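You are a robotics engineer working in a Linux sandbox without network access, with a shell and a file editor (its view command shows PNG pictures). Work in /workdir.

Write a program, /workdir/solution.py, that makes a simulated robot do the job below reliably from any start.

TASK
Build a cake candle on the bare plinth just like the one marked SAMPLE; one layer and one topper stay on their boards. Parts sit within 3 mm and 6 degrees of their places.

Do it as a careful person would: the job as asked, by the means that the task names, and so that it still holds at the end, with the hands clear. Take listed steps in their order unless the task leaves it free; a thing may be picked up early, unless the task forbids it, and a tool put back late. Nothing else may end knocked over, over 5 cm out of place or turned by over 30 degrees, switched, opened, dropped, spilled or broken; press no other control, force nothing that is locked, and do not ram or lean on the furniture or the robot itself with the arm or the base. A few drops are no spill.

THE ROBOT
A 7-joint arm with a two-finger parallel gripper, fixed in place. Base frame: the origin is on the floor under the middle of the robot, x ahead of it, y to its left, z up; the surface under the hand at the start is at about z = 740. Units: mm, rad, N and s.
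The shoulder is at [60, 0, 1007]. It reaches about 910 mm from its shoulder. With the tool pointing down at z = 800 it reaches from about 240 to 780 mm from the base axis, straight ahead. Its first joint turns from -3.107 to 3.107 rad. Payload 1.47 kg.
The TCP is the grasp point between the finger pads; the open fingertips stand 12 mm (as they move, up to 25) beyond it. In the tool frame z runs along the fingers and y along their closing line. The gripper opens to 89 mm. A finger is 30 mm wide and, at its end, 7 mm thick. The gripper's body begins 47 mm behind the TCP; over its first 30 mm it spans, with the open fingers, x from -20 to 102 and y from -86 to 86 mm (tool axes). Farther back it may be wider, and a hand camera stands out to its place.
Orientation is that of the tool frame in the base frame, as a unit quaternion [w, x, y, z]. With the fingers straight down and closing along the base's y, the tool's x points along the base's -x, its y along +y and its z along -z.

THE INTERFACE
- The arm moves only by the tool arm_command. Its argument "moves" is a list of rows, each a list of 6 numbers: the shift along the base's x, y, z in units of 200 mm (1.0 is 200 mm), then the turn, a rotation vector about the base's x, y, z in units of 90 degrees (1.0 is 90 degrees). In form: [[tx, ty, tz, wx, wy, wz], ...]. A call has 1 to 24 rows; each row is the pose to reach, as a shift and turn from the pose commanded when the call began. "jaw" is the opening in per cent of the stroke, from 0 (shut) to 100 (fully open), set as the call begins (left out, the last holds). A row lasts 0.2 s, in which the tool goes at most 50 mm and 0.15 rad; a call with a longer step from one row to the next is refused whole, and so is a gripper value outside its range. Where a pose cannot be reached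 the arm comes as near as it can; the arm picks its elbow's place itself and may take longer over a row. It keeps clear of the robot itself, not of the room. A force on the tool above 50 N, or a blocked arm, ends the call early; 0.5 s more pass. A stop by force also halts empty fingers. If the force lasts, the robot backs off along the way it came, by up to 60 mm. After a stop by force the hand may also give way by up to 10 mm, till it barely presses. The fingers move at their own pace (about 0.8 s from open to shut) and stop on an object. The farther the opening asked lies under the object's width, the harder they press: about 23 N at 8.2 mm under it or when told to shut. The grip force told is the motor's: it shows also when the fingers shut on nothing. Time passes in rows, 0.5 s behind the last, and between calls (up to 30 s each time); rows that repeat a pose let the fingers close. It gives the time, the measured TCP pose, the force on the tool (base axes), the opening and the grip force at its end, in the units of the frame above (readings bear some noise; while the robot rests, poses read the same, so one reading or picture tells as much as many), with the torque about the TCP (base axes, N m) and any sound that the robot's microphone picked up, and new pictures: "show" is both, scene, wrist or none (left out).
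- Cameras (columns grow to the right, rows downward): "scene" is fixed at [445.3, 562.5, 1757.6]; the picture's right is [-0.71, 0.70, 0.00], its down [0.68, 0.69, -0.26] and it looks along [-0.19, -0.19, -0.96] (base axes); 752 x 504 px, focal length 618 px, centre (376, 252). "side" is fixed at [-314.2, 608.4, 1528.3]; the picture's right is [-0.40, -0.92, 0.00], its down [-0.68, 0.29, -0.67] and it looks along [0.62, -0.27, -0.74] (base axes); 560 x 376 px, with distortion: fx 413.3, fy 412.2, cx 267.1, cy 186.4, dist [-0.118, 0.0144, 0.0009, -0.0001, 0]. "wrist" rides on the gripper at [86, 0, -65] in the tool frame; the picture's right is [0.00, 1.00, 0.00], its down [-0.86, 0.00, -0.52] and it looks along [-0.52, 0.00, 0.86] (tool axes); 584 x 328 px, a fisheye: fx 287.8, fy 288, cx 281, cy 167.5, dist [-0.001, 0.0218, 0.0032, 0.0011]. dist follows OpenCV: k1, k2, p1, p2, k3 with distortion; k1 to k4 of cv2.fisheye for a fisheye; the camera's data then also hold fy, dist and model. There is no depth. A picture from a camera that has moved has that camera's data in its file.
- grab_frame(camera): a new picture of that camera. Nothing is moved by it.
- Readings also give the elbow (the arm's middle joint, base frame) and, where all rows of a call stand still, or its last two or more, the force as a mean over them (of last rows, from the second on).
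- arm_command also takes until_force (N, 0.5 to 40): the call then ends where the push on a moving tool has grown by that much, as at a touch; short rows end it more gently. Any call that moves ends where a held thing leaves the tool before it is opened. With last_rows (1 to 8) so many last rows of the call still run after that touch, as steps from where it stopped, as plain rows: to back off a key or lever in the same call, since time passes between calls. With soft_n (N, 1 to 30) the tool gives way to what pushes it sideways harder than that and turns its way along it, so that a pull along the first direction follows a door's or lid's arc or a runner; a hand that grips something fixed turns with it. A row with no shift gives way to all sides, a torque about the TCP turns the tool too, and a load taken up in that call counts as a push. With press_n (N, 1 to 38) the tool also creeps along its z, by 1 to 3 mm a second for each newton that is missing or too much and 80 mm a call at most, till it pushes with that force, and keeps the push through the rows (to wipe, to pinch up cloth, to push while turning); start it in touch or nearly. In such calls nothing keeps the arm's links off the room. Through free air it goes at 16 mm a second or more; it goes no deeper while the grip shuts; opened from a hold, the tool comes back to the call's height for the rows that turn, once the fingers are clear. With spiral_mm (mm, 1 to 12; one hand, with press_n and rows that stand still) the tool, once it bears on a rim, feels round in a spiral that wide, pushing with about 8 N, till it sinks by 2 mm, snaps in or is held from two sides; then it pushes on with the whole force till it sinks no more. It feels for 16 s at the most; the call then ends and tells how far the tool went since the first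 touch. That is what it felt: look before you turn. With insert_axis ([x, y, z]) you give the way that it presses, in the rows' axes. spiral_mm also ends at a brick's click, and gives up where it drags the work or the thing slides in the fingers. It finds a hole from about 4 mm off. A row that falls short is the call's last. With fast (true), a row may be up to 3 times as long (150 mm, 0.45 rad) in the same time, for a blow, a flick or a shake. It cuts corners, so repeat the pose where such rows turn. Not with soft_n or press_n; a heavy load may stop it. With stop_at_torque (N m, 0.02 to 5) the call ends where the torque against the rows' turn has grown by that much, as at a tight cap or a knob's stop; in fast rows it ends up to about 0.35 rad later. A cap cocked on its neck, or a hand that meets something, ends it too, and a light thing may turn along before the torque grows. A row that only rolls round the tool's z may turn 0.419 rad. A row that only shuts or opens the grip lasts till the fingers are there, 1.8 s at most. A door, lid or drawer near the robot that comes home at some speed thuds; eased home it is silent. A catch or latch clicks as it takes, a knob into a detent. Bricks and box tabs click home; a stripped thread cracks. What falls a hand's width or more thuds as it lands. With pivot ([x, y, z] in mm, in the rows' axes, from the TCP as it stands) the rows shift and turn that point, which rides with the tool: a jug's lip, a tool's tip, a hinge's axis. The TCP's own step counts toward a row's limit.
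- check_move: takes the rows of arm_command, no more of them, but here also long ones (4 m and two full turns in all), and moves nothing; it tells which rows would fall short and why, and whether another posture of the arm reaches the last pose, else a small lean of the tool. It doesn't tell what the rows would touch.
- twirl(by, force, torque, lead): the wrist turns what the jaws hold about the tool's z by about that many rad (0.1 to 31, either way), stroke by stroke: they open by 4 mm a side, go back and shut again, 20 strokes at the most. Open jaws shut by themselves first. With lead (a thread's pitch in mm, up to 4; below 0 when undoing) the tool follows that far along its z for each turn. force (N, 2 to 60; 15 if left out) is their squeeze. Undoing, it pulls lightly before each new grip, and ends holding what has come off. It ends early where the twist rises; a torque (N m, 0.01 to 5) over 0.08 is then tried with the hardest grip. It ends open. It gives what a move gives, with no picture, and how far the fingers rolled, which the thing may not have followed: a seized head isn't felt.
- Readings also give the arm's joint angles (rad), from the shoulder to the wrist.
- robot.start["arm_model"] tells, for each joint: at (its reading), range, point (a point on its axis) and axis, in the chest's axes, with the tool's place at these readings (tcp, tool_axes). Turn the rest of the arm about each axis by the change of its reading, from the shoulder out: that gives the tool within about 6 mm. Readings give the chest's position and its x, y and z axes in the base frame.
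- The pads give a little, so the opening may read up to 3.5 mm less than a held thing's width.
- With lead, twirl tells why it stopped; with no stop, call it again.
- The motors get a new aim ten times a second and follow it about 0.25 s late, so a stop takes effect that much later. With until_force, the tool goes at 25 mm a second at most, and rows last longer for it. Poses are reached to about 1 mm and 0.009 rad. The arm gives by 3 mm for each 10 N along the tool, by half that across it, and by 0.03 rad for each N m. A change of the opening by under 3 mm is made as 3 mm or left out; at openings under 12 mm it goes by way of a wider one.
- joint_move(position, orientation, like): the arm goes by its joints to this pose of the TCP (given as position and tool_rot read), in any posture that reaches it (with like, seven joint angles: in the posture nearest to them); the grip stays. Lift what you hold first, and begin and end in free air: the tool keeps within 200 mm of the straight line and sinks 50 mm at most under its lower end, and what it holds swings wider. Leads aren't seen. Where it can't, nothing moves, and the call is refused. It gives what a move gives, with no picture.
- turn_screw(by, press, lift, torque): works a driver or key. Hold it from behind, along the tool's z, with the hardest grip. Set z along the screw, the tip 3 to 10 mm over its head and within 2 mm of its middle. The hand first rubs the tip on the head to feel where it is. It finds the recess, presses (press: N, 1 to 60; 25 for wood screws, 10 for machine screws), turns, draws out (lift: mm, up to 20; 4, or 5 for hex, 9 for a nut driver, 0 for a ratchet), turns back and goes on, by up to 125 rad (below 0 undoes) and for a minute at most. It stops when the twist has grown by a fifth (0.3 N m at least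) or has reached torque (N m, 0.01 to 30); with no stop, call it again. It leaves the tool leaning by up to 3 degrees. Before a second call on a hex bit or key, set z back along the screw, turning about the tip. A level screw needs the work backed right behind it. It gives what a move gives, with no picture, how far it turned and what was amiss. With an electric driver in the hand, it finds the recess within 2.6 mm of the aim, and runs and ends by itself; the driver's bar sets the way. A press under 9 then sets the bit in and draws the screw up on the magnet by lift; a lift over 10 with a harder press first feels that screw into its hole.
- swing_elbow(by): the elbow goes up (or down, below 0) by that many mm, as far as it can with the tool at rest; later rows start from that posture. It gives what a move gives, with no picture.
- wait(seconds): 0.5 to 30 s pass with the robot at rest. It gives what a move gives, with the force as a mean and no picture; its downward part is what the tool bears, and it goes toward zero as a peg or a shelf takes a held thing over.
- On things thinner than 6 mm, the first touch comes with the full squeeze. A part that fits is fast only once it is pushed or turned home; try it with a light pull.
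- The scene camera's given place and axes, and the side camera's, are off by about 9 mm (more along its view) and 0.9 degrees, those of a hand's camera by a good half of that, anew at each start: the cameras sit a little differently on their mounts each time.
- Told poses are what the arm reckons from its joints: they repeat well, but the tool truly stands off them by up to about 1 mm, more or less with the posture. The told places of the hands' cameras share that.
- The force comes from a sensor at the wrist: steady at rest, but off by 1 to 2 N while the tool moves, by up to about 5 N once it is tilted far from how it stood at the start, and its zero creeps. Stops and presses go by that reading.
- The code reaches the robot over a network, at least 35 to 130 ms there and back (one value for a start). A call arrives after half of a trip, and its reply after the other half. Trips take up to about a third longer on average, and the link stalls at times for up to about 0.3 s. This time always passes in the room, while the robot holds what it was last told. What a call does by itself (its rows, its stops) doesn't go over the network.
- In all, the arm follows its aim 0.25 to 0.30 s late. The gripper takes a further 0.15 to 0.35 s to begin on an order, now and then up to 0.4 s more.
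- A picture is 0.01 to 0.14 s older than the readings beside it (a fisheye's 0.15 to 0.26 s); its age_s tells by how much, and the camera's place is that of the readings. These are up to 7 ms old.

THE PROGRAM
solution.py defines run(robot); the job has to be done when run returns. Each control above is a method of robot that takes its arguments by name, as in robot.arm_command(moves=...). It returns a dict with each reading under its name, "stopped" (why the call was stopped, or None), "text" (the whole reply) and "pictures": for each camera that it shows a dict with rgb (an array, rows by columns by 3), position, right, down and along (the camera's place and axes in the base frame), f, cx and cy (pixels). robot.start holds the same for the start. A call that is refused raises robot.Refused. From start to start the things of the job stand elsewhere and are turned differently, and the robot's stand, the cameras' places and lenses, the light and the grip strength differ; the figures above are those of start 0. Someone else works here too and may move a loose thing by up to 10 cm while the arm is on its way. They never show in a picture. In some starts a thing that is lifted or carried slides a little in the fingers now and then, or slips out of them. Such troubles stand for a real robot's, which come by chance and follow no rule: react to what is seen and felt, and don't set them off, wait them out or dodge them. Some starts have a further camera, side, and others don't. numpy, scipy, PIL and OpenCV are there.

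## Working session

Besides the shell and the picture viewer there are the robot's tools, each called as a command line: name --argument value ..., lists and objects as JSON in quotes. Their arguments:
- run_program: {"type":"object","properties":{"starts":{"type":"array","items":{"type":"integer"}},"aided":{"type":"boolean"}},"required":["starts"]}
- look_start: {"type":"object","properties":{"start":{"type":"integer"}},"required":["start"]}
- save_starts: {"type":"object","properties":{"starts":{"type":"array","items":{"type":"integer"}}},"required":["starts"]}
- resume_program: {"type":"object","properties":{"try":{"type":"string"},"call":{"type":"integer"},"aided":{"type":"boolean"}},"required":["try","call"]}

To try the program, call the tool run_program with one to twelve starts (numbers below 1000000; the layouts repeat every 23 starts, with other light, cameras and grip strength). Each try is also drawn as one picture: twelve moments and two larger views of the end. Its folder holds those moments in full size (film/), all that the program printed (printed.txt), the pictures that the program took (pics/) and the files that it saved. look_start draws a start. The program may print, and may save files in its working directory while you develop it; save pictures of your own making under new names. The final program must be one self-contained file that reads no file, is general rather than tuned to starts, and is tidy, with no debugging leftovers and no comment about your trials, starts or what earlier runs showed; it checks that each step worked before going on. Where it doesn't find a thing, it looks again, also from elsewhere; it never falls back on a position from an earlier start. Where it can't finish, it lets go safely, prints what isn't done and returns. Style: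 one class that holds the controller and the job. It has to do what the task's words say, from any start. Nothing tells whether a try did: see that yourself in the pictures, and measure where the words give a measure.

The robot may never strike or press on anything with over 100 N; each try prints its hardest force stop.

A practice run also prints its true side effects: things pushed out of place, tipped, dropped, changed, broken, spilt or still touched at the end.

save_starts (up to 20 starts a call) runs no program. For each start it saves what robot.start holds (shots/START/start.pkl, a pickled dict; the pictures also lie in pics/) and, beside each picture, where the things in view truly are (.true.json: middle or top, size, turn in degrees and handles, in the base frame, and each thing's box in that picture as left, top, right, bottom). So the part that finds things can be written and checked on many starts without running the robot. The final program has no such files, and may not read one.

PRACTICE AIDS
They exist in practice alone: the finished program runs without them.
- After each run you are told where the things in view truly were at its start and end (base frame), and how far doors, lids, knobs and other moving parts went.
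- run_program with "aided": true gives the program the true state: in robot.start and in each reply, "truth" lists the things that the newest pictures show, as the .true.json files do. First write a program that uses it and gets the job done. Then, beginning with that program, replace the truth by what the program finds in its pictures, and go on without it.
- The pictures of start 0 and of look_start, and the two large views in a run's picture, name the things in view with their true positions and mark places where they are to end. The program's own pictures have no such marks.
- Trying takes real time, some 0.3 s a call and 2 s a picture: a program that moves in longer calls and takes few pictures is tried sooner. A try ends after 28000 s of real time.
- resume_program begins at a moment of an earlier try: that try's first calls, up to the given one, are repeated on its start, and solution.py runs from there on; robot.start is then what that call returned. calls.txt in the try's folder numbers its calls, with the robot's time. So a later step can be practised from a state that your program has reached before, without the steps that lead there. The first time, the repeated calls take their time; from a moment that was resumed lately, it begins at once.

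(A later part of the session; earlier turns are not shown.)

```bash
cd /workdir && ls && wc -l src/*.py && cat src/s0.py src/s1.py
```

```text
build.py
cache
cache2
cal0.py
cfg.py
cfg_lay.py
cfg_top.py
col1.py
col2.py
core.py
data.py
dev.py
drops.py
dry.py
e1.py
e2.py
e3.py
e4.py
e5.py
e6.py
geo.py
lay.py
lg.py
lib0.py
m004.npy
mk2.py
mkcache.py
mont.py
mover.py
nn.sh
nt.sh
pics
rec.py
res.py
runs
sh.py
shots
solution.py
src
src_v1
src_v2
start0
stress.py
t1.py
t10.py
t11.py
t12.py
t13.py
t14.py
t15.py
t16.py
t2.py
t20.py
t21.py
t22.py
t23.py
t24.py
t25.py
t26.py
t27.py
t28.py
t29.py
t3.py
t30.py
t31.py
t32.py
t33.py
t34.py
t35.py
t36.py
t37.py
t38.py
t39.py
t4.py
t40.py
t41.py
t42.py
t43.py
t44.py
t45.py
t46.py
t5.py
t6.py
t7.py
t8.py
t9.py
tr.py
v
  281 src/s0.py
  153 src/s1.py
   74 src/s2.py
  111 src/s3.py
  177 src/s4.py
  118 src/s5.py
  155 src/s6.py
  306 src/s7.py
   92 src/s8.py
 1467 total
"""Builds a copy of the sample cake candle on the bare plinth.

Lengths are in mm, angles in rad, and a pose is a 4 x 4 matrix in the base frame. A part's
origin is the middle of the face that it stands on, with z up and x along its longer side.
"""
import contextlib
import functools
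import itertools
from types import SimpleNamespace as Record

import cv2
import numpy as np
from scipy import ndimage, optimize, spatial
from scipy.spatial.transform import Rotation

# The arm and the hand.
STROKE = 89.0
STRAIGHTEST_ELBOW = 0.68
FINGERS = [0, 1, 4, 5]      # which of the hand's boxes are the fingers
CAMERA_DOWN = 0.54          # the tool's pitch at which the wrist camera looks straight down
MAP_STEP = 2.5
APPROACH = 45.0             # the length of the guarded way down to a part
TOUCH = 7.0                 # the force, in N, that ends a guarded move
PICK_PLAY, RELEASE_PLAY = 14.0, 7.0     # how much wider than a part the fingers open

# The kit.
TABLE_HEIGHT = 740.0
BOARD = np.array([168.0, 296.0, 12.0])
PLINTH = np.array([172.0, 80.0, 16.0])
LAYER = np.array([136.0, 50.0, 12.0])
WICKS = (-26.0, 26.0)
WICK_LENGTH = 87.0
PEG_HOLES = (0.0, -52.0, 52.0)
PEG_LENGTH = 9.0
LAYER_COUNT = 5

# Where the camera goes: distances and bearings of the usual and of a wider survey, and the views
# of the plinth as a turn of the hand and the camera's place ahead of, beside and above it.
SURVEYS = ((400, 530, 660, 790), (-0.55, 0.0, 0.55)), ((720, 590, 460), (-0.8, -0.27, 0.27, 0.8))
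PLINTH_VIEWS = ((0.0, 0, 70, 225), (-1.2, 115, 0, 195), (-2.4, 120, 0, 200), (0.0, 165, 0, 200),
                (0.0, 0, -70, 225), (1.2, 52, 0, 215), (2.4, 115, 0, 195))

# Tolerances of the job, and how often a part is tried.
PLACE_ERROR = 3.0
TURN_ERROR = np.radians(6)
TRIES = 12

LAYERS = ("brown", "pink", "yellow", "cream", "white", "green")
PEGGED = ("heart", "strawberry", "macaron", "blueberry")

# Logarithms of brightness, red/green and blue/green, less those of the grey table.
COLOURS = {
    "brown": (-0.7, 0.345, -0.21), "pink": (0.1, 0.42, 0.15), "yellow": (-0.1, 0.19, -0.82),
    "cream": (0.3, 0.07, -0.21), "white": (0.3, 0.02, -0.01), "green": (-0.1, -0.23, -0.36),
    "heart": (-0.2, 0.76, 0.34), "strawberry": (-0.8, 1.2, -0.08), "macaron": (0.0, 0.27, 0.49),
    "blueberry": (-0.6, -0.22, 0.46), "swirl": (0.0, 0.06, -0.095),
    "wood": (-0.7, 0.3, -0.255), "table": (0.0, 0.0, 0.0),
}
# Radius against height of the round toppers, and of the heart's foot.
PROFILES = {
    "swirl": ((7.5, 0), (10.2, 2), (11, 4.5), (9.8, 8.5), (7.8, 12.5), (3.6, 18)),
    "strawberry": ((5.5, 0), (8.8, 3), (10.4, 8), (9.8, 13), (7.4, 18.5), (2.8, 24)),
    "macaron": ((8.5, 0), (10.8, 2.5), (10.9, 10), (10.8, 14.5), (8, 17), (2, 18)),
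    "blueberry": ((4.5, 0), (8, 3.5), (9.4, 8.5), (8.6, 13), (6.5, 16.5)),
    "heart": ((6.3, 0), (6.3, 2)),
    "lump": ((15, 10),),        # what any topper fits into, however it lies
}
# The tilts at which a topper comes to rest when it isn't upright.
RESTING_TILTS = {"swirl": (90, 128), "strawberry": (101,), "macaron": (90, 180),
                 "blueberry": (100, 150, 180), "heart": (92,)}

UP = np.array([0.0, 0.0, 1.0])
MOTIONS = np.eye(6)
OUTWARD = np.array([(np.cos(angle), np.sin(angle)) for angle in np.radians(range(0, 360, 8))])


class Setback(Exception):
    """Something went otherwise than planned; the step is worth another try."""


def shift(x=0.0, y=0.0, z=0.0):
    frame = np.eye(4)
    frame[:3, 3] = x, y, z
    return frame


def turn(x=0.0, y=0.0, z=0.0):
    frame = np.eye(4)
    frame[:3, :3] = cv2.Rodrigues(np.array([x, y, z], float))[0]
    return frame


def pose(axes, position):
    frame = shift(*position)
    frame[:3, :3] = axes
    return frame


def apply(frame, points):
    return np.asarray(points) @ frame[:3, :3].T + frame[:3, 3]


def offset(start, goal):
    """The shift and the rotation vector, in base axes, that lead from one pose to another."""
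    rotation = Rotation.from_matrix(goal[:3, :3] @ start[:3, :3].T)
    return goal[:3, 3] - start[:3, 3], rotation.as_rotvec()


def gap(first, second):
    return np.linalg.norm(first[:3, 3] - second[:3, 3])


def heading(frame):
    return np.arctan2(frame[1, 0], frame[0, 0])


def tilt(frame):
    return np.arccos(np.clip(frame[2, 2], -1, 1))


def turn_between(first, second):
    cosine = (np.vdot(first[:3, :3], second[:3, :3]) - 1) / 2
    return np.arccos(np.clip(cosine, -1, 1))


def camera_pose(picture):
    axes = np.transpose([picture[axis] for axis in ("right", "down", "along")])
    return pose(Rotation.from_matrix(axes).as_matrix(), picture["position"])


def hand_axes(bearing, pitch):
    """The tool pointing down, with its camera towards `bearing`, then pitched that way."""
    return turn(z=bearing) @ turn(x=np.pi) @ turn(y=pitch)


def direction(angle):
    return np.stack([np.cos(angle), np.sin(angle), np.zeros_like(angle)], -1)


def circle(count):
    return direction(np.arange(count) * 2 * np.pi / count)


def grid(*axes):
    return np.stack(np.meshgrid(*axes, indexing="ij"), -1).astype(float)


def peak(score):
    """The row and column of a map's maximum, to a fraction of a cell; None if on the border."""
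    row, column = np.unravel_index(score.argmax(), score.shape)
    if not (0 < row < score.shape[0] - 1 and 0 < column < score.shape[1] - 1):
        return None
    before, middle, after = np.c_[score[row - 1:row + 2, column], score[row, column - 1:column + 2]]
    return (row, column) + (before - after) / (2 * (before + after - 2 * middle) - 1e-12)


def box_points(low, high, step):
    """Points on the faces of a box."""
    counts = (np.subtract(high, low) / step).astype(int) + 2
    points = grid(*map(np.linspace, low, high, counts)).reshape(-1, 3)
    return points[((points == low) | (points == high)).any(1)]


def outline(points):
    return cv2.convexHull(np.float32(points[:, :2]))


def distance_to(polygon, points):
    """How near points come to an outline, seen from above; below zero inside it."""
    return -max(cv2.pointPolygonTest(polygon, (x, y), True) for x, y, _ in points)


def slab(size, below=0.0):
    """The corners of a box that stands on the origin, sunk by so much."""
    return box_points(size * (-0.5, -0.5, 0), size * (0.5, 0.5, 1), np.inf) - below * UP


def fingertip(opening):
    """How far the fingertips stand beyond the TCP."""
    return np.sqrt(55.0 ** 2 - (opening / 2 - 9.035) ** 2) - 30.04


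def backed_off(tool, way):
    """The tool moved upwards, but square to its closing line, so that the pads rub on nothing."""
    up = UP - tool[:3, 1] * tool[2, 1]
    return shift(*way * up / np.linalg.norm(up)) @ tool


def hand_boxes(opening):
    """The hand as boxes (low corner, high corner) in the tool frame, the fingers first."""
    half, tip = opening / 2, fingertip(opening)
    one_side = np.array([[(-15, half, tip - 14), (15, half + 8, tip)],
                         [(-15, half, tip - 36), (15, half + 16, tip - 14)],
                         [(-20, half, -47), (20, half + 30, tip - 36)],
                         [(-10, half, -85), (10, 61 + 0.29 * opening, tip - 50)]])
    other_side = np.sort(one_side * (1, -1, 1), axis=1)
    body = [[(-20, -58, -77), (20, 58, -47)], [(-40, -58, -190), (40, 58, -77)],
            [(-60, -60, -290), (60, 60, -190)]]
    camera = [[(30, -22, -130), (105, 22, -56)]]
    return np.concatenate([one_side, other_side, body, camera])


@functools.lru_cache(None)
def hand_points(*openings):
    """Points on the fingers and on the rest of the hand, at each of these openings."""
    boxes = np.array([hand_boxes(opening) for opening in openings])
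    parts = (boxes[:, FINGERS], 2.5), (np.delete(boxes, FINGERS, axis=1), 8)
    return [np.unique(np.concatenate([box_points(*box, step) for box in part.reshape(-1, 2, 3)]),
                      axis=0) for part, step in parts]


@functools.lru_cache(None)
def shape(kind):
    """Points on a part's surface, in its own frame."""
    if kind in LAYERS:
        points = box_points(LAYER * (-0.5, -0.5, 0), LAYER * (0.5, 0.5, 1), 4)
        return points[np.linalg.norm(np.maximum(np.abs(points[:, :2]) - (58, 15), 0), axis=1) < 11]
    radii, heights = np.transpose(PROFILES[kind])
    levels = np.union1d(heights, np.arange(0, heights[-1], 3))
    rings = [circle(24) * np.interp(level, heights, radii) + level * UP for level in levels]
    if kind == "heart":
        rings += [circle(24)[:, [0, 2, 1]] * radius + (x, y, 17) for x in (-5.6, 5.6)
                  for y, radius in ((-6, 3.6), (-3.5, 6), (3.5, 6), (6, 3.6))]
    if kind in PEGGED:
        rings += [circle(12) * radius - UP * PEG_LENGTH * share
                  for radius, share in ((3.5, 0.4), (3.5, 0.85), (2.4, 1))]
    return np.concatenate(rings)


def spins(kind):
    """The turns about its own axis that leave a part looking the same."""
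    count = 2 if kind in LAYERS or kind == "heart" else 24
    return np.array([turn(z=angle) for angle in np.arange(count) * 2 * np.pi / count])


@functools.lru_cache(None)
def grips(kind):
    """The ways to hold a part, the safest first: the risk, its width, and the tool in its frame."""
    places, pitches, asides = [0], np.arange(-4, 17) * 0.2, (0, -5, 5, -9, 9, -12, 12)
    if kind in LAYERS:
        places, pitches, asides = np.arange(-45, 46, 15), np.arange(-2, 5) * 0.15, [0]
        edge = shift(0, LAYER[1] / 2 - 5, LAYER[2] / 2) @ turn(x=-np.pi / 2)
        faces = [(LAYER[1], shift(z=LAYER[2] / 2))]
        faces += [(LAYER[2], edge @ spin) for spin in spins(kind)]
    elif kind == "heart":
        faces = [(12, shift(z=13)), (23, shift(z=17) @ turn(z=np.pi / 2))]
    else:
        radius, height = max(PROFILES[kind])
        faces = [(2 * radius, shift(z=height))]
    ways = []
    for (rank, (width, face)), along, pitch, aside, depth in itertools.product(
            enumerate(faces), places, pitches, asides, (10, 7.5, 6, 4.5, 3)):
        pad = min(15 - abs(aside), depth)
        risk = 2 * abs(pitch) + abs(along) / 25 + 6 / pad + abs(aside) / 50 + 1.5 * bool(rank)
        grasp = shift(along) @ face @ hand_axes(0, pitch)
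        ways.append((risk, width, grasp @ shift(-aside, 0, depth - fingertip(width))))
    return sorted(ways, key=lambda way: way[0])


def key_points(kind):
    """What is looked for in a picture: a layer's wick holes, or the middle of a topper."""
    return grid(WICKS, [0], LAYER[2:]).reshape(2, 3) if kind in LAYERS else np.array([10 * UP])


def likeness(colours, kind):
    """From 0 to 1, how well colours suit a kind of thing, lit or shaded; 0 where unseen."""
    light, *tint = COLOURS[kind]
    hue = np.linalg.norm(colours[..., 1:] - tint, axis=-1) / (0.03 + 0.2 * np.hypot(*tint))
    shade = np.maximum(np.abs(colours[..., 0] - light + 0.15) - 0.55, 0) / 0.2
    return np.nan_to_num(np.exp(-(hue ** 2 + shade ** 2) / 2))


def ring_mean(image, inner, outer, step, side=(0, 0)):
    """The mean over a ring round each cell of a map, or over the ring's half on one side."""
    span = np.arange(-int(outer / step), int(outer / step) + 1) * step
    cells = grid(span, span)
    radius = np.linalg.norm(cells, axis=-1)
    ring = (inner <= radius) & (radius <= outer) & (cells @ side >= 0)
    return cv2.filter2D(np.float32(image), -1, np.float32(ring / ring.sum()))


class CakeBuilder:
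    """The arm's controller and the job."""

    def __init__(self, robot):
        self.robot = robot
        self.state = robot.start
        self.arm = robot.start["arm_model"]
        self.chest = pose(np.transpose(self.state["chest axes"]), self.state["chest position"])
        self.shoulder = apply(self.chest, self.arm["point"][1])
        x, y, z = self.arm["tool_axes"] @ np.subtract(self.arm["point"][5], self.arm["tcp"])
        links = np.linalg.norm(np.diff(self.arm["point"][1::2], axis=0), axis=1)
        self.wrist, self.arm_length = z * UP, links.sum() + np.hypot(x, y)
        self.lens = robot.start["pictures"]["wrist"]
        self.mount = self.told_mount = np.linalg.inv(self.tool) @ camera_pose(self.lens)
        self.table = TABLE_HEIGHT
        self.table_colour = np.zeros(3, np.float32)
        self.plinth = self.sample = self.granite = self.bare = self.held = None
        self.boards, self.parts, self.steps = [], [], []
        self.last_rest = {}         # by kind, where the hand first took a part or last left it
        self.setbacks = 0
        self.dbg2 = []

    # ---------------------------------------------------------------- the arm

    @property
    def tool(self):
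        w, x, y, z = self.state["tool_rot"]
        return pose(Rotation.from_quat([x, y, z, w]).as_matrix(), self.state["position"])

    def bearing(self, point):
        return np.arctan2(point[1] - self.shoulder[1], point[0] - self.shoulder[0])

    def forward(self, joints):
        """The tool's pose and the Jacobian at these joint angles."""
        frame, points, axes = self.chest, [], []
        changes = joints - self.arm["at"]
        for point, axis, change in zip(self.arm["point"], self.arm["axis"], changes):
            points.append(apply(frame, point))
            axes.append(frame[:3, :3] @ axis)
            joint = turn(*np.multiply(axis, change))
            joint[:3, 3] = point - joint[:3, :3] @ point
            frame = frame @ joint
        tool = frame @ pose(np.transpose(self.arm["tool_axes"]), self.arm["tcp"])
        return tool, np.c_[np.cross(axes, tool[:3, 3] - points), axes].T

    def solve(self, goal):
        """Joint angles that reach a pose with the elbow up and room to spare, or None."""
        if np.linalg.norm(apply(goal, self.wrist) - self.shoulder) > self.arm_length:
            return None
        low, high = np.transpose(self.arm["range"])
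        low[6], high[6] = low[6] + 0.3, high[6] - 0.3
        weights = np.repeat([1 / 300, 1], 3)
        for wrist_roll in (0.0, 2.2, -2.2):
            joints = np.array([self.bearing(goal[:3, 3]), 0.4, 0, 1.8, wrist_roll, 1.2, 0])
            joints[6] = heading(np.linalg.inv(self.forward(joints)[0]) @ goal)
            for _ in range(20):
                tool, jacobian = self.forward(joints)
                error = np.concatenate(offset(tool, goal)) * weights
                if np.linalg.norm(error) < 1e-3:
                    joints = (joints + np.pi) % (2 * np.pi) - np.pi
                    if joints[5] > 0.3 and np.all((low + 0.06 < joints) & (joints < high - 0.06)):
                        return joints
                    break
                jacobian = np.delete(jacobian, 2, axis=1) * weights[:, None]
                step = np.linalg.solve(jacobian.T @ jacobian + 1e-4 * np.eye(6), jacobian.T @ error)
                joints += np.insert(step, 2, 0) / max(1, np.abs(step).max() / 0.6)
                joints[3] = max(joints[3], STRAIGHTEST_ELBOW)
        return None

    def within_reach(self, goal):
        """The pose, drawn towards the shoulder by as much as the arm needs."""
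        inward = -direction(self.bearing(goal[:3, 3]))
        for back in range(0, 200, 5):
            if self.solve(shift(*back * inward) @ goal) is not None:
                return shift(*back * inward) @ goal
        return goal

    def raised(self, tool, hold=None):
        """The pose, lifted so that the hand and its load would pass over the wicks."""
        points, hold = list(hand_points(20, STROKE)), hold or self.held
        if hold:
            points.append(apply(np.linalg.inv(hold.grasp), shape(hold.part.kind)))
        lowest = (np.concatenate(points) @ tool[2, :3]).min() + tool[2, 3]
        return shift(z=max(self.table + PLINTH[2] + WICK_LENGTH + 10 - lowest, 0)) @ tool

    def update(self, reply):
        """Takes in the readings after a move, and notices when the load has been lost."""
        self.state = reply
        if self.held and reply["gripper_width"] < self.held.reading - 6:
            part, self.held = self.held.part, None
            part.pose, part.dropped = shift(*self.tool[:2, 3], self.table + BOARD[2] / 2), True
            raise Setback(f"the {part.kind} part slipped out of the fingers")

    def command(self, poses, **options):
        offsets = [offset(self.tool, goal) for goal in poses]
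        rows = [np.r_[way / 200, rotation / (np.pi / 2)].tolist() for way, rotation in offsets]
        self.update(self.robot.arm_command(moves=rows, **options))

    def move(self, *goals, pace=40.0, settle=1, **options):
        """Goes through the goals on straight lines; tells how far from the last it ends."""
        poses, start = [], self.tool
        for goal in goals:
            way, rotation = offset(start, goal)
            rows = int(max(np.linalg.norm(way) / pace, np.linalg.norm(rotation) / 0.125)) + 1
            for share in np.linspace(0, 1, rows + 1)[1:]:
                axes = (turn(*rotation * share) @ start)[:3, :3]
                poses.append(pose(axes, start[:3, 3] + way * share))
            start = goal
        poses += [start] * settle
        for first in range(0, len(poses), 24):
            self.command(poses[first:first + 24], **options)
            if self.state["stopped"] or gap(self.tool, poses[first:first + 24][-1]) > 8:
                break
        return gap(self.tool, start)

    def set_opening(self, opening):
        self.command([self.tool] * 3, jaw=float(np.clip(100 * opening / STROKE, 0, 100)))

    def rise(self):
        clear = self.raised(self.tool)
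        if gap(clear, self.tool) > 2 and self.move(self.within_reach(clear), settle=0) > 8:
            raise Setback("the hand could not rise")

    def repose(self, goal, joints):
        """Goes by the joints to a pose well above the goal, so as to bring the elbow up again."""
        start, goal = (self.within_reach(shift(z=55) @ end) for end in (self.tool, goal))
        self.move(start, settle=0)
        x, y, z, w = Rotation.from_matrix(goal[:3, :3]).as_quat()
        with contextlib.suppress(self.robot.Refused):
            self.update(self.robot.joint_move(position=goal[:3, 3].tolist(),
                                              orientation=[w, x, y, z], like=joints.tolist()))

    def travel(self, goal, opening=None):
        """Goes up, across by way of the joints' own path, and down to a pose in free air."""
        over = self.within_reach(self.raised(goal))
        joints = self.solve(over)
        if joints is None:
            raise Setback("a pose is out of reach")
        options = {} if opening is None else {"jaw": min(100 * opening / STROKE, 100.0)}
        self.rise()
        for again in (False, True):
            if again or abs(self.state["joint angles"][2]) > 0.6:
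                self.repose(over, joints)
            start = np.array(self.state["joint angles"])
            shares = np.linspace(0, 1, int(np.abs(joints - start).max() / 0.5) + 2)[1:-1]
            way = [self.raised(self.forward(start + (joints - start) * s)[0]) for s in shares]
            if self.move(*way, over, settle=2, **options) < 3 and turn_between(self.tool, over) < 0.03:
                break
        else:
            raise Setback("the arm did not get where it was going")
        if gap(over, goal) > 1 and self.move(goal, settle=2) > 3:
            raise Setback("the arm was held up on its way down")
```

```bash
cd /workdir && cat src/s4.py src/s5.py
```

```text
    # ---------------------------------------------------------------- parts

    def sightings(self, kind, view, height):
        """The key points of all that looks like a kind of part, as if they lay at this height."""
        step, eye = 1.25, self.eye(view)
        span = np.arange(-1.15, 1.15, step / (eye[2] - height)) * (eye[2] - height)
        points = grid(eye[0] + span, eye[1] + span, [height])[:, :, 0]
        colours = self.colours(view, points)
        alike = likeness(colours, kind)
        if kind in LAYERS:
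            light = np.nan_to_num(colours[..., 0])
            around = [ring_mean(light, 6, 10, step, side) for side in circle(4)[:, :2]]
            score = (np.min(around, 0) - ring_mean(light, 0, 4, step)) * 2.5
            score *= ring_mean(alike, 6, 14, step) > 0.4
        else:
            score = ring_mean(alike, 0, 8, step) - ring_mean(alike, 19, 24, step)
        tops = (score > 0.35) & (score == ndimage.maximum_filter(score, 15))
        spots = points[tops][np.argsort(-score[tops])][:30]
        if kind not in LAYERS:
            return list(spots[:, None])
        pairs = [np.array(pair) for pair in itertools.combinations(spots, 2)]
        scores = np.array([self.layer_score(kind, view, *pair) for pair in pairs])
        return [pairs[index] for index in np.argsort(-scores) if scores[index] > 0.75]

    def layer_score(self, kind, view, first, second):
        """The share of a layer's face that has an even wax colour, were these its wick holes."""
        line = (second - first) / np.ptp(WICKS)
        if abs(np.linalg.norm(line) - 1) > 0.2:
            return 0
        top = pose(np.c_[line, np.cross(UP, line), UP], (first + second) / 2)
        spots = grid(np.linspace(-60, 60, 21), (-19, -14, -9, 9, 14, 19), [0])
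        face = self.colours(view, apply(top, spots))[:, :, 0]
        tint = np.median(np.nan_to_num(face[..., 1:]), (0, 1))
        if min(LAYERS + ("wood",), key=lambda k: np.linalg.norm(tint - COLOURS[k][1:])) != kind:
            return 0
        even = np.abs(np.diff(face[..., 0], axis=0)).max(1) < 0.15
        return np.mean(likeness(face, kind) > 0.4) * (3 + even.mean()) / 4

    def silhouette(self, kind, view, middle):
        """The pixels round a point that have a topper's colour rather than its surroundings'."""
        scale = self.lens["f"] / np.linalg.norm(middle - self.eye(view))
        span = np.arange(-27, 27, 0.25)
        cells = grid(span, span)
        pixels = self.project(view, middle) + cells * scale
        tints, own = self.pixel_colours(view, pixels)[..., 1:], np.array(COLOURS[kind][1:])
        limit, off = max(np.linalg.norm(own) / 2, 0.14), np.linalg.norm(tints - own, axis=-1)
        mask = off < limit
        ring = self.project(view, middle) + circle(24)[:, :2] * 24 * scale
        for ground in self.pixel_colours(view, ring)[:, 1:]:
            if np.linalg.norm(ground - own) > limit / 2:
                mask &= off < 2 * np.linalg.norm(tints - ground, axis=-1)
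        brush = cv2.getStructuringElement(cv2.MORPH_ELLIPSE, (11, 11))
        labels, _ = ndimage.label(cv2.morphologyEx(np.uint8(mask), cv2.MORPH_OPEN, brush))
        near = labels[np.linalg.norm(cells, axis=-1) < 10]
        return pixels[np.isin(labels, near[near > 0])]

    def topper_edges(self, kind, view, frame, extents):
        """A topper's outermost points, their directions, and how far its silhouette is off."""
        points = shape(kind)
        points = apply(frame, points[points[:, 2] >= 0] if tilt(frame) < 0.6 else points)
        reach = self.project(view, points) @ OUTWARD.T
        offsets = extents - reach.max(0)
        blur = np.clip(np.median(offsets), -1.2, 1.2)
        return points[reach.argmax(0)], OUTWARD, offsets - blur, np.ones(len(OUTWARD))

    def layer_edges(self, kind, view, frame, reach):
        """Points on a layer's outline and hole rims, their normals, and the edges seen nearby."""
        edges = [((x * 68, y, 11.5), (x, 0, 0)) for x in (-1, 1) for y in range(-14, 15, 4)]
        edges += [((x, y * 25, 11.5), (0, y, 0)) for y in (-1, 1) for x in range(-56, 57, 7)]
        edges += [(hole + 4.5 * out, -out) for hole in key_points(kind) for out in circle(20)]
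        points, outward = np.transpose(edges, (1, 0, 2))
        eye = apply(np.linalg.inv(frame), self.eye(view))
        points[(((eye - points) * outward).sum(1) > 0) & (points[:, 2] < LAYER[2]), 2] = 0.5
        pixels, along, out = (self.project(view, apply(frame, points + way))
                              for way in (0, np.cross(UP, outward), outward))
        normals = (along - pixels)[:, ::-1] * (1, -1)
        normals *= np.sign(((out - pixels) * normals).sum(1, keepdims=True))
        normals /= np.linalg.norm(normals, axis=1, keepdims=True)
        steps = np.linspace(-reach, reach, 25)[:, None]
        wax, inner, outer = (self.pixel_colours(view, pixels[:, None] + normals[:, None] * way)
                             for way in (steps - 2.5, steps - 0.8, steps + 0.8))
        change = np.linalg.norm((np.exp(outer - wax) - np.exp(inner - wax)) * (1, 2, 2), axis=-1)
        strength = change * likeness(wax, kind)
        weights = np.nan_to_num(strength * np.exp(-(steps.T / reach) ** 2)) ** 4 + 1e-15
        offsets = weights @ steps[:, 0] / weights.sum(1)
        return apply(frame, points), normals, offsets, np.tanh(strength.max(1) / 0.1)

    def fit(self, kind, views, frame, motions, extents=None):
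        """Moves a part's pose onto its edges in the views; gives the pose and the fit's quality.

        The motions are rows of shifts along, and turns about, the axes of the part's frame.
        """
        middle = key_points(kind).mean(0)
        motions = motions / np.repeat([1, np.ptp(shape(kind)[:, 0]) / 2], 3)
        if kind not in LAYERS and extents is None:
            extents = self.extents(kind, views, apply(frame, middle))

        def moved(by):
            return frame @ shift(*middle + by[:3]) @ turn(*by[3:]) @ shift(*-middle)

        for reach in np.geomspace(6, 2, 7):
            rows = []
            nudges = [moved(motion / 10) @ np.linalg.inv(frame) for motion in motions]
            for index, view in enumerate(views):
                points, normals, *seen = (
                    self.layer_edges(kind, view, frame, reach) if kind in LAYERS
                    else self.topper_edges(kind, view, frame, extents[index]))
                flow = self.project(view, np.array([apply(nudge, points) for nudge in nudges]))
                slopes = 10 * ((flow - self.project(view, points)) * normals).sum(-1).T
                rows.append(np.column_stack([slopes, *seen]))
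            rows = np.concatenate(rows)
            known = rows[np.isfinite(rows).all(1)]
            slopes, offsets, strength = known[:, :-2], known[:, -2], known[:, -1]
            change = np.zeros(len(motions))
            for _ in range(3):
                miss = offsets - slopes @ change
                weighted = slopes.T * strength ** 2 / (1 + (miss * 2.5 / reach) ** 2)
                change = np.linalg.solve(weighted @ slopes + 0.1 * np.eye(len(change)),
                                         weighted @ offsets)
            frame = moved(change @ motions)
        self.miss = miss
        return frame, np.sum(strength / (1 + miss ** 2)) / max(len(known), len(rows) / 2)

    def extents(self, kind, views, middle):
        """How far a topper's silhouette reaches in all directions of each view."""
        masks = [self.silhouette(kind, view, middle) for view in views]
        return [(mask @ OUTWARD.T).max(0) if len(mask) else np.nan for mask in masks]

    def triangulate(self, views, points):
        """Where the lines from the views' cameras through their points meet."""
        eyes = np.array([self.eye(view) for view in views])
        rays = points - eyes
        across = np.eye(3) - np.einsum("ni,nj->nij", rays, rays / (rays ** 2).sum(1)[:, None])
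        return np.linalg.solve(across.sum(0), np.einsum("nij,nj->i", across, eyes))

    def measure_layer(self, kind, views, sightings):
        """A layer's pose, flat or aslant, from its holes in each view; and the fit's quality."""
        way = np.diff(sightings[0], axis=0)
        pairs = [pair[::1 if np.vdot(np.diff(pair, axis=0), way) > 0 else -1] for pair in sightings]
        holes = np.array([self.triangulate(views, hole) for hole in np.swapaxes(pairs, 0, 1)])
        x, y, z = holes[1] - holes[0]
        top = shift(*holes.mean(0)) @ turn(z=np.arctan2(y, x))
        flat = self.fit(kind, views, top @ shift(z=-LAYER[2]), MOTIONS[[0, 1, 2, 5]])
        top = top @ turn(y=-np.arctan2(z, np.hypot(x, y)))
        aslant = max((self.fit(kind, views, top @ turn(x=roll) @ shift(z=-LAYER[2]), MOTIONS)
                      for roll in (0, -0.25, 0.25, -0.5, 0.5)), key=lambda fit: fit[1])
        self.dbg = round(flat[1], 2), round(aslant[1], 2), round(np.degrees(tilt(aslant[0])))
        return aslant if aslant[1] > flat[1] + 0.04 and tilt(aslant[0]) > 0.06 else flat

    def measure_topper(self, kind, views, sightings, supposed):
        """A topper's pose, upright or fallen, from its middle in each view; and the quality."""
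        middle = self.triangulate(views, np.concatenate(sightings))
        extents = self.extents(kind, views, middle)
        yaws = heading(self.plinth) + np.arange(8) * np.pi / 4

        def best(rest, yaws, turns):
            rest = turn(x=np.radians(rest)) @ shift(*-key_points(kind)[0])
            motions = np.r_[MOTIONS[:3], [[0, 0, 0, *rest[2, :3]]] * turns or np.zeros((0, 6))]
            return max((self.fit(kind, views, shift(*middle) @ turn(z=yaw) @ rest, motions, extents)
                        for yaw in yaws), key=lambda fit: fit[1])

        upright = best(0, yaws[:4], True) if kind == "heart" else best(0, yaws[:1], False)
        fallen = max((best(rest, yaws, True) for rest in RESTING_TILTS[kind]), key=lambda f: f[1])
        leaning = self.fit(kind, views, fallen[0], MOTIONS, extents)
        self.dbg = [(round(q, 2), round(np.degrees(tilt(f)))) for f, q in (upright, fallen, leaning)]
        credit = 0.2 if tilt(supposed) < 0.1 and gap(supposed, upright[0]) < 3 else 0.06
        if self.can_stand(kind, upright[0]) and upright[1] + credit > max(fallen[1], leaning[1] - 0.15):
            return upright
        return leaning if leaning[1] > fallen[1] + 0.15 else fallen

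    def can_stand(self, kind, frame):
        """Whether a topper may be upright there; one with a peg doesn't land that way by chance."""
        if kind in PEGGED and kind in self.last_rest:
            holes = [self.plinth @ shift(along, 0, LAYER_COUNT * LAYER[2]) for along in PEG_HOLES]
            return any(gap(frame, place) < 8 for place in (self.last_rest[kind], *holes))
        return apply(frame, shape(kind))[:, 2].min() > self.table - 5

    # ---------------------------------------------------------------- the scene

    def find_boards(self, points, colours):
        """The poses of the two wooden boards in a map, at the middle of their undersides."""
        wood, boards = likeness(colours, "wood") > 0.4, []
        for _ in range(2):
            score, top = self.find_slab(points, wood, BOARD, 14)
            if score > 0.45:
                boards.append(shift(*top[:2, 3], self.table) @ turn(z=heading(top)))
            wood &= (np.abs(apply(np.linalg.inv(top), points)) > BOARD / 2 + 10).any(-1)
        return boards

    @staticmethod
    def find_bare_table(points, colours):
        """A search tree of the places in a map that have nothing but table round them."""
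        plain = (np.linalg.norm(colours[..., 1:], axis=-1) < 0.06) & (colours[..., 0] > -0.6)
        room = ndimage.distance_transform_edt(ndimage.median_filter(plain, 5)) * MAP_STEP
        return spatial.cKDTree(points[room > 20][:, :2])

    def find_sample(self, views):
        """The top face's pose and the pegged toppers of a finished cake, or None."""
        height = self.table + PLINTH[2] + LAYER_COUNT * LAYER[2]
        seen = [(kind, points[0]) for view in views for kind in PEGGED
                for points in self.sightings(kind, view, height + 11)[:3]]
        length, best = np.ptp(PEG_HOLES), (7, None)
        for (first_kind, first), (last_kind, last) in itertools.combinations(seen, 2):
            x, y, _ = last - first
            for kind, middle in seen if abs(np.hypot(x, y) - length) < best[0] else ():
                error = np.hypot(np.hypot(x, y) - length, np.linalg.norm(middle - (first + last) / 2))
                if error < best[0] and len({kind, first_kind, last_kind}) == 3:
                    top = shift(*middle[:2], height) @ turn(z=np.arctan2(y, x))
                    best = error, (top, [kind, first_kind, last_kind])
        return best[1]

    def read_stripes(self, view, top):
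        """The kinds of a cake's layers from the bottom up, read off its side; None if unclear."""
        side = np.sign(apply(np.linalg.inv(top), self.eye(view))[1]) * LAYER[1] / 2
        levels = (np.arange(LAYER_COUNT) + 0.5 - LAYER_COUNT) * LAYER[2]
        known, readings = np.array([COLOURS[kind][1:] for kind in LAYERS]), []
        for lift in range(-5, 6):
            face = grid(np.linspace(-45, 45, 19), [side], levels + lift)[:, 0]
            tints = np.median(np.nan_to_num(self.colours(view, apply(top, face))), 0)[:, None, 1:]
            errors = np.linalg.norm(tints - known, axis=-1)
            rows, columns = optimize.linear_sum_assignment(errors ** 2)
            readings.append((errors[rows, columns].mean(), [LAYERS[index] for index in columns]))
        error, kinds = min(readings)
        self.dbg = round(error, 3)
        return kinds if error < 0.15 else None

    def find_parts(self, kind, views):
        """The loose parts of one kind on and around the boards, with their rough poses."""
        clouds = [apply(board, slab(BOARD)) for board in self.boards] + self.cake_clouds()
        area = outline(np.concatenate(clouds))
        height = self.table + BOARD[2] + key_points(kind)[0, 2]
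        seen = [(np.linalg.norm(points.mean(0) - self.eye(view)), points) for view in views
                for points in self.sightings(kind, view, height)[:1 if kind in LAYERS else 4]
                if distance_to(area, points) < 130]
        groups = []
        for _, points in sorted(seen, key=lambda sighting: sighting[0]):
            near = [group for group in groups if np.linalg.norm((group[0] - points).mean(0)) < 22]
            if near:
                near[0].append(points)
            else:
                groups.append([points])
        self.dbg2 += [(kind, [len(g) for g in groups])]
        parts = []
        for points, *_ in sorted(groups, key=len, reverse=True):
            x, y, _ = points[-1] - points[0]
            frame = shift(*points.mean(0) - key_points(kind).mean(0)) @ turn(z=np.arctan2(y, x))
            parts.append(Record(kind=kind, pose=frame, dropped=False))
        return parts

    def track_plinth(self, views):
        """Finds the plinth again by the pattern of its granite; tells whether that worked."""
        def search(top, slack, yaws, step):
            pattern = cv2.resize(self.granite, None, fx=0.5 / step, fy=0.5 / step,
                                 interpolation=cv2.INTER_AREA)
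            size, best = (np.array(pattern.shape) - 1) * step + 2 * slack, (0, None)
            for view, yaw in itertools.product(views, np.radians(yaws)):
                seen = np.clip(self.texture(view, top @ turn(z=yaw), size, step), -0.25, 0.25)
                score = cv2.matchTemplate(seen, pattern, cv2.TM_CCORR) / np.sum(pattern ** 2)
                if score.max() > best[0] and peak(score) is not None:
                    best = score.max(), top @ turn(z=yaw) @ shift(*peak(score) * step - slack)
            return best

        for slack, yaws in ((12, np.arange(-3, 3.1, 1.5)), (130, np.arange(-45, 45.1, 1.5))):
            _, top = search(self.plinth, slack, yaws, 1.0)
            score, top = search(top, 3, np.arange(-1, 1.1, 0.25), 0.5) if top is not None else (0, top)
            self.dbg = round(score, 3), slack
            if score > 0.1:
                self.plinth = top
                return True
        return False

    def cake_clouds(self, wicks=True):
        """Convex clouds of points for the plinth, its wicks and the parts on it."""
        wick = slab(np.array([3, 3, WICK_LENGTH]))
        clouds = [slab(PLINTH, PLINTH[2])] + [wick + (along, 0, 0) for along in WICKS if wicks]
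        clouds += [apply(step.seats[0], shape(step.kind)) for step in self.steps if step.done]
        return [apply(self.plinth, cloud) for cloud in clouds]

    def sample_clouds(self):
        cake = slab(LAYER * (1, 1, LAYER_COUNT) + (4, 4, 0))
        toppers = slab(np.array([LAYER[0], 28, WICK_LENGTH]))
        return [apply(self.sample, cloud) for cloud in (slab(PLINTH, PLINTH[2]), cake, toppers)]

    def relief(self, margin, ignored, wicks=True, reserved=()):
        """A function that gives the height of what stands within a margin of points' places."""
        clouds = [*self.cake_clouds(wicks), *self.sample_clouds(), *reserved]
        clouds += [apply(board, slab(BOARD)) for board in self.boards]
        clouds += [apply(part.pose, shape(part.kind)) for part in self.parts
                   if not any(part is other for other in ignored)]
        heights, corner = np.full((2800, 2800), self.table, np.float32), self.shoulder[:2] - 1400
        for cloud in sorted(clouds, key=lambda cloud: cloud[:, 2].max()):
            rim = (outline(cloud) - corner + circle(12)[:, :2] * margin).reshape(-1, 2)
            cv2.fillConvexPoly(heights, np.int32(outline(rim).round()), cloud[:, 2].max())
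        return lambda points: heights[tuple(np.int32(points[..., :2] - corner + 0.5).T[::-1])].T
```

```bash
cd /workdir && cat src/s6.py src/s8.py
```

```text
    # ---------------------------------------------------------------- looking around

    def survey(self, wide):
        """Views straight down over the area that the room's fixed camera watches."""
        scene = self.robot.start["pictures"]["scene"]
        along = np.array(scene["along"])
        middle = self.bearing(scene["position"] + along * (self.table - scene["position"][2]) / along[2])
        radii, bearings = SURVEYS[wide]
        views = []
        for row, radius in enumerate(radii):
            for bearing in middle + np.array(bearings[::(-1) ** row]):
                spot = np.r_[self.shoulder[:2], self.table] + radius * direction(bearing)
                views.append(self.without(self.look(spot + 310 * UP, [spot])))
        return views

    def study_plinth(self, survey):
        """Locates the bare plinth and calibrates the camera on it; tells whether that worked."""
        score, top = self.find_plinth(survey)
        if score < 0.35:
            return False
        centre, views = top[:3, 3], []
        for swing, back, aside, height in PLINTH_VIEWS:
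            bearing = self.bearing(centre) + swing
            eye = centre + apply(turn(z=bearing), (back, aside, height))
            views.append(self.look(eye, [centre], bearing))
        top = self.calibrate(views + survey, top)
        self.plinth = None if top is None else self.find_wicks(views, top)
        if self.plinth is None:
            return False
        self.table = self.plinth[2, 3] - PLINTH[2]
        patterns = [self.texture(view, self.plinth, PLINTH[:2] - 8, 0.5) for view in views]
        self.granite = np.clip(np.median(patterns, 0), -0.25, 0.25)
        return True

    def study_sample(self):
        """Reads the sample from beside it, and lists the steps that copy it."""
        cake = apply(self.sample, slab(LAYER * (1, 1, LAYER_COUNT + 2)))
        near = -np.sign(self.sample[:3, 1] @ direction(self.bearing(self.sample[:3, 3])))
        for aside in (150 * near, -150 * near, 190 * near, 110 * near):
            view = self.look(apply(self.sample, (0, aside, 230)), cake)
            seen = self.find_sample([view])
            layers = seen and self.read_stripes(view, seen[0])
            if layers:
                break
        else:
            raise Setback("the sample could not be read")
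        top, toppers = seen
        way = 1 if top[:3, 0] @ self.plinth[:3, 0] > 0 else -1
        places = [(kind, 0, level) for level, kind in enumerate(layers)]
        places += [(kind, way * along, LAYER_COUNT) for kind, along in zip(toppers, PEG_HOLES)]
        places += [("swirl", along, LAYER_COUNT) for along in WICKS]
        self.steps = [Record(kind=kind, done=False,
                             seats=[shift(along, 0, level * LAYER[2]) @ spin for spin in spins(kind)])
                      for kind, along, level in places]
        print("The sample, from the bottom up:", ", ".join(layers + toppers))

    def take_stock(self, wanted=None):
        """Finds where everything stands; looks again from elsewhere while something is missing."""
        views = []
        for wide in (False, True):
            views += self.survey(wide)
            if self.granite is None:
                self.table_colour = np.nanmedian(
                    [view.image[20:170:4, 100:-100:4] for view in views[3:]], (0, 1, 2))
            if not (self.study_plinth(views) if self.granite is None else self.track_plinth(views)):
                missing = "the plinth"
                continue
            others = [self.without(view, *self.cake_clouds()) for view in views]
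            chart = self.mosaic(views, self.table + BOARD[2] / 2)
            boards, sample = self.find_boards(*chart), self.find_sample(others)
            if len(boards) < 2 or sample is None:
                missing = "the sample" if sample is None else "a board"
                continue
            self.boards, self.bare = boards, self.find_bare_table(*chart)
            self.sample = sample[0] @ shift(z=-LAYER_COUNT * LAYER[2])
            self.list_parts([self.without(view, np.concatenate(self.sample_clouds()))
                             for view in others])
            if wide or wanted is None or any(part.kind == wanted for part in self.parts):
                return
        raise Setback(f"{missing} was not found")

    def list_parts(self, views):
        """Renews the list of loose parts; those that the views don't show stay as last known."""
        known, self.parts = self.parts, []
        for kind in LAYERS + PEGGED + ("swirl",):
            count = len(WICKS) if kind == "swirl" else 1
            count -= sum(step.done and step.kind == kind for step in self.steps)
            found = self.find_parts(kind, views)
            found += [part for part in known if part.kind == kind
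                      and all(gap(part.pose, other.pose) > 22 for other in found)]
            self.parts += found[:count]

    def close_views(self, part):
        """Pairs of views from above a part's supposed place, each pair from other sides."""
        kind, keys = part.kind, apply(part.pose, key_points(part.kind))
        middle = keys.mean(0)
        for angle in self.bearing(middle) + self.setbacks + np.array([np.pi / 2, 0]):
            views = [self.look(middle + side * direction(angle) + 215 * UP, keys)
                     for side in (-70, 70)]
            if gap(part.pose, self.plinth) < 100 and not self.track_plinth(views):
                raise Setback("the plinth is no longer where it was")
            twins = [apply(self.plinth @ step.seats[0], shape(kind) * 1.2)
                     for step in self.steps if step.done and step.kind == kind]
            yield [self.without(view, np.concatenate(self.sample_clouds()), *twins)
                   for view in views]

    def inspect(self, part):
        """Measures a part at or near its supposed place; tells whether it is there."""
        keys, fits = apply(part.pose, key_points(part.kind)), []
        for found in (self.measure(part, views, keys + rise * UP)
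                      for views in self.close_views(part) for rise in (0, 35, 65, -35)):
            fits += found
            if any(quality > 0.7 or part.kind not in LAYERS for _, quality in fits):
                break
        if not fits:
            self.forget(part)
            return False
        part.pose = max(fits, key=lambda fit: fit[1] - gap(fit[0], part.pose) / 300)[0]
        part.dropped = False
        self.settle(part)
        return True

    def measure(self, part, views, keys):
        """The good fits of a part in two views, near to where its key points are supposed."""
        kind, middle, fits = part.kind, keys.mean(0), []
        seen = [self.sightings(kind, view, middle[2])[:2 if kind in LAYERS else 4] for view in views]
        for pair in [(keys, keys), *itertools.product(*seen)]:
            centres = np.mean(pair, 1)
            if (np.linalg.norm(self.triangulate(views, centres) - middle) < 140
                    and np.linalg.norm(np.diff(centres, axis=0)) < 70):
                fits.append(self.measure_layer(kind, views, pair) if kind in LAYERS else
                            self.measure_topper(kind, views, pair, part.pose))
                self.note("measured", kind, round(fits[-1][1], 2), self.dbg, fits[-1][0][:3, 3].round(1))
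        return [(frame, quality) for frame, quality in fits if quality > 0.55]

    def forget(self, part):
        self.parts = [other for other in self.parts if other is not part]

    def settle(self, part):
        """Corrects a part's measured height to that of the surface that it evidently rests on."""
        points = apply(part.pose, shape(part.kind))
        ground = self.relief(0, [part], wicks=False)(points).max()
        levels = [points[:, 2].min()] + [part.pose[2, 3]] * bool(tilt(part.pose) < 0.01)
        error = min(np.subtract(levels, ground), key=abs)
        if abs(error) < 4.5:
            part.pose = shift(z=-error) @ part.pose

    def still_there(self, part):
        """Checks from close by that a part has not been moved since it was measured."""
        view = self.without(self.photograph())
        level = np.c_[part.pose[:2, :3], np.zeros((2, 3))]
        frame, quality = self.fit(part.kind, [view], part.pose, level)
        self.note("close", part.kind, round(quality, 2), (frame - part.pose)[:3, 3].round(1))
        return quality > 0.35 and gap(frame, part.pose) < 4

    # ---------------------------------------------------------------- the job

    def is_seated(self, part, step):
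        seat = self.plinth @ step.seats[0]
        x, y, z = apply(np.linalg.inv(seat), part.pose[:3, 3])
        turned = min(turn_between(seat @ spin, part.pose) for spin in spins(part.kind))
        self.note("seat", part.kind, np.round([x, y, z, np.degrees(turned)], 1))
        turned = turned if len(step.seats) == 2 else tilt(part.pose)
        return np.hypot(x, y) < PLACE_ERROR and abs(z) < PLACE_ERROR and turned < TURN_ERROR

    def advance(self, part, step):
        """Brings a part to its seat, or else into a state from which that will be easier."""
        choices = [step.seats]
        fallen = tilt(part.pose) > 0.6
        if fallen and part.kind in PEGGED:
            taken = [other.seats[0][0, 3] for other in self.steps[LAYER_COUNT:] if other.done]
            choices.append([shift(along, 0, LAYER_COUNT * LAYER[2]) @ spin
                            for along in PEG_HOLES if along not in taken for spin in spins("swirl")])
        for seats in choices:
            if self.pick(part, [self.plinth @ seat for seat in seats]):
                return self.put_on_cake(seats)
        if not self.set_aside(part):
            self.make_room(part)

    def fetch(self, kind):
        """The nearest loose part of a kind, freshly measured."""
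        for part in self.parts:
            if part.dropped and part.kind != kind:
                self.inspect(part)
        for place in ("as last seen", "anywhere", "on the cake"):
            if place == "anywhere":
                self.take_stock(kind)
            elif place == "on the cake":
                self.parts.append(Record(kind=kind, pose=shift(z=20) @ self.plinth, dropped=True))
            parts = [part for part in self.parts if part.kind == kind]
            for part in sorted(parts, key=lambda part: gap(part.pose, self.tool)):
                if self.inspect(part):
                    return part
        raise Setback(f"the {kind} part was not found")

    def work_on(self, step):
        """One round of looking and handling; tells whether the step's part is seen in its seat."""
        part = self.fetch(step.kind)
        if self.is_seated(part, step):
            self.forget(part)
            step.done = True
        elif not self.clear(apply(self.plinth, slab(LAYER)), part):
            self.advance(part, step)
        return step.done

    def prepare(self):
        self.take_stock()
        self.study_sample()
        return True

    def persist(self, task, tries):
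        """Repeats a task till it reports success; looks round afresh at every second setback."""
        self.setbacks, stale = 0, False
        for _ in range(tries):
            try:
                self.let_go()
                if stale and self.steps:
                    self.take_stock()
                stale = False
                if task():
                    return True
            except (Setback, self.robot.Refused) as setback:
                print(f"Setback: {setback}.")
                self.setbacks += 1
                stale = self.setbacks % 2 == 0
        return False

    def build(self):
        if self.persist(self.prepare, 3):
            for step in self.steps:
                if not self.persist(functools.partial(self.work_on, step), TRIES):
                    break
        self.persist(lambda: True, 3)
        left = [step.kind for step in self.steps if not step.done]
        if not self.steps:
            print("Not done: the sample was not read, so nothing was built.")
        elif left:
            print(f"Not done: these parts are not in place: {', '.join(left)}.")
        else:
            print("The cake candle is finished.")

    def note(self, *words):
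        pass


def run(robot):
    CakeBuilder(robot).build()
```

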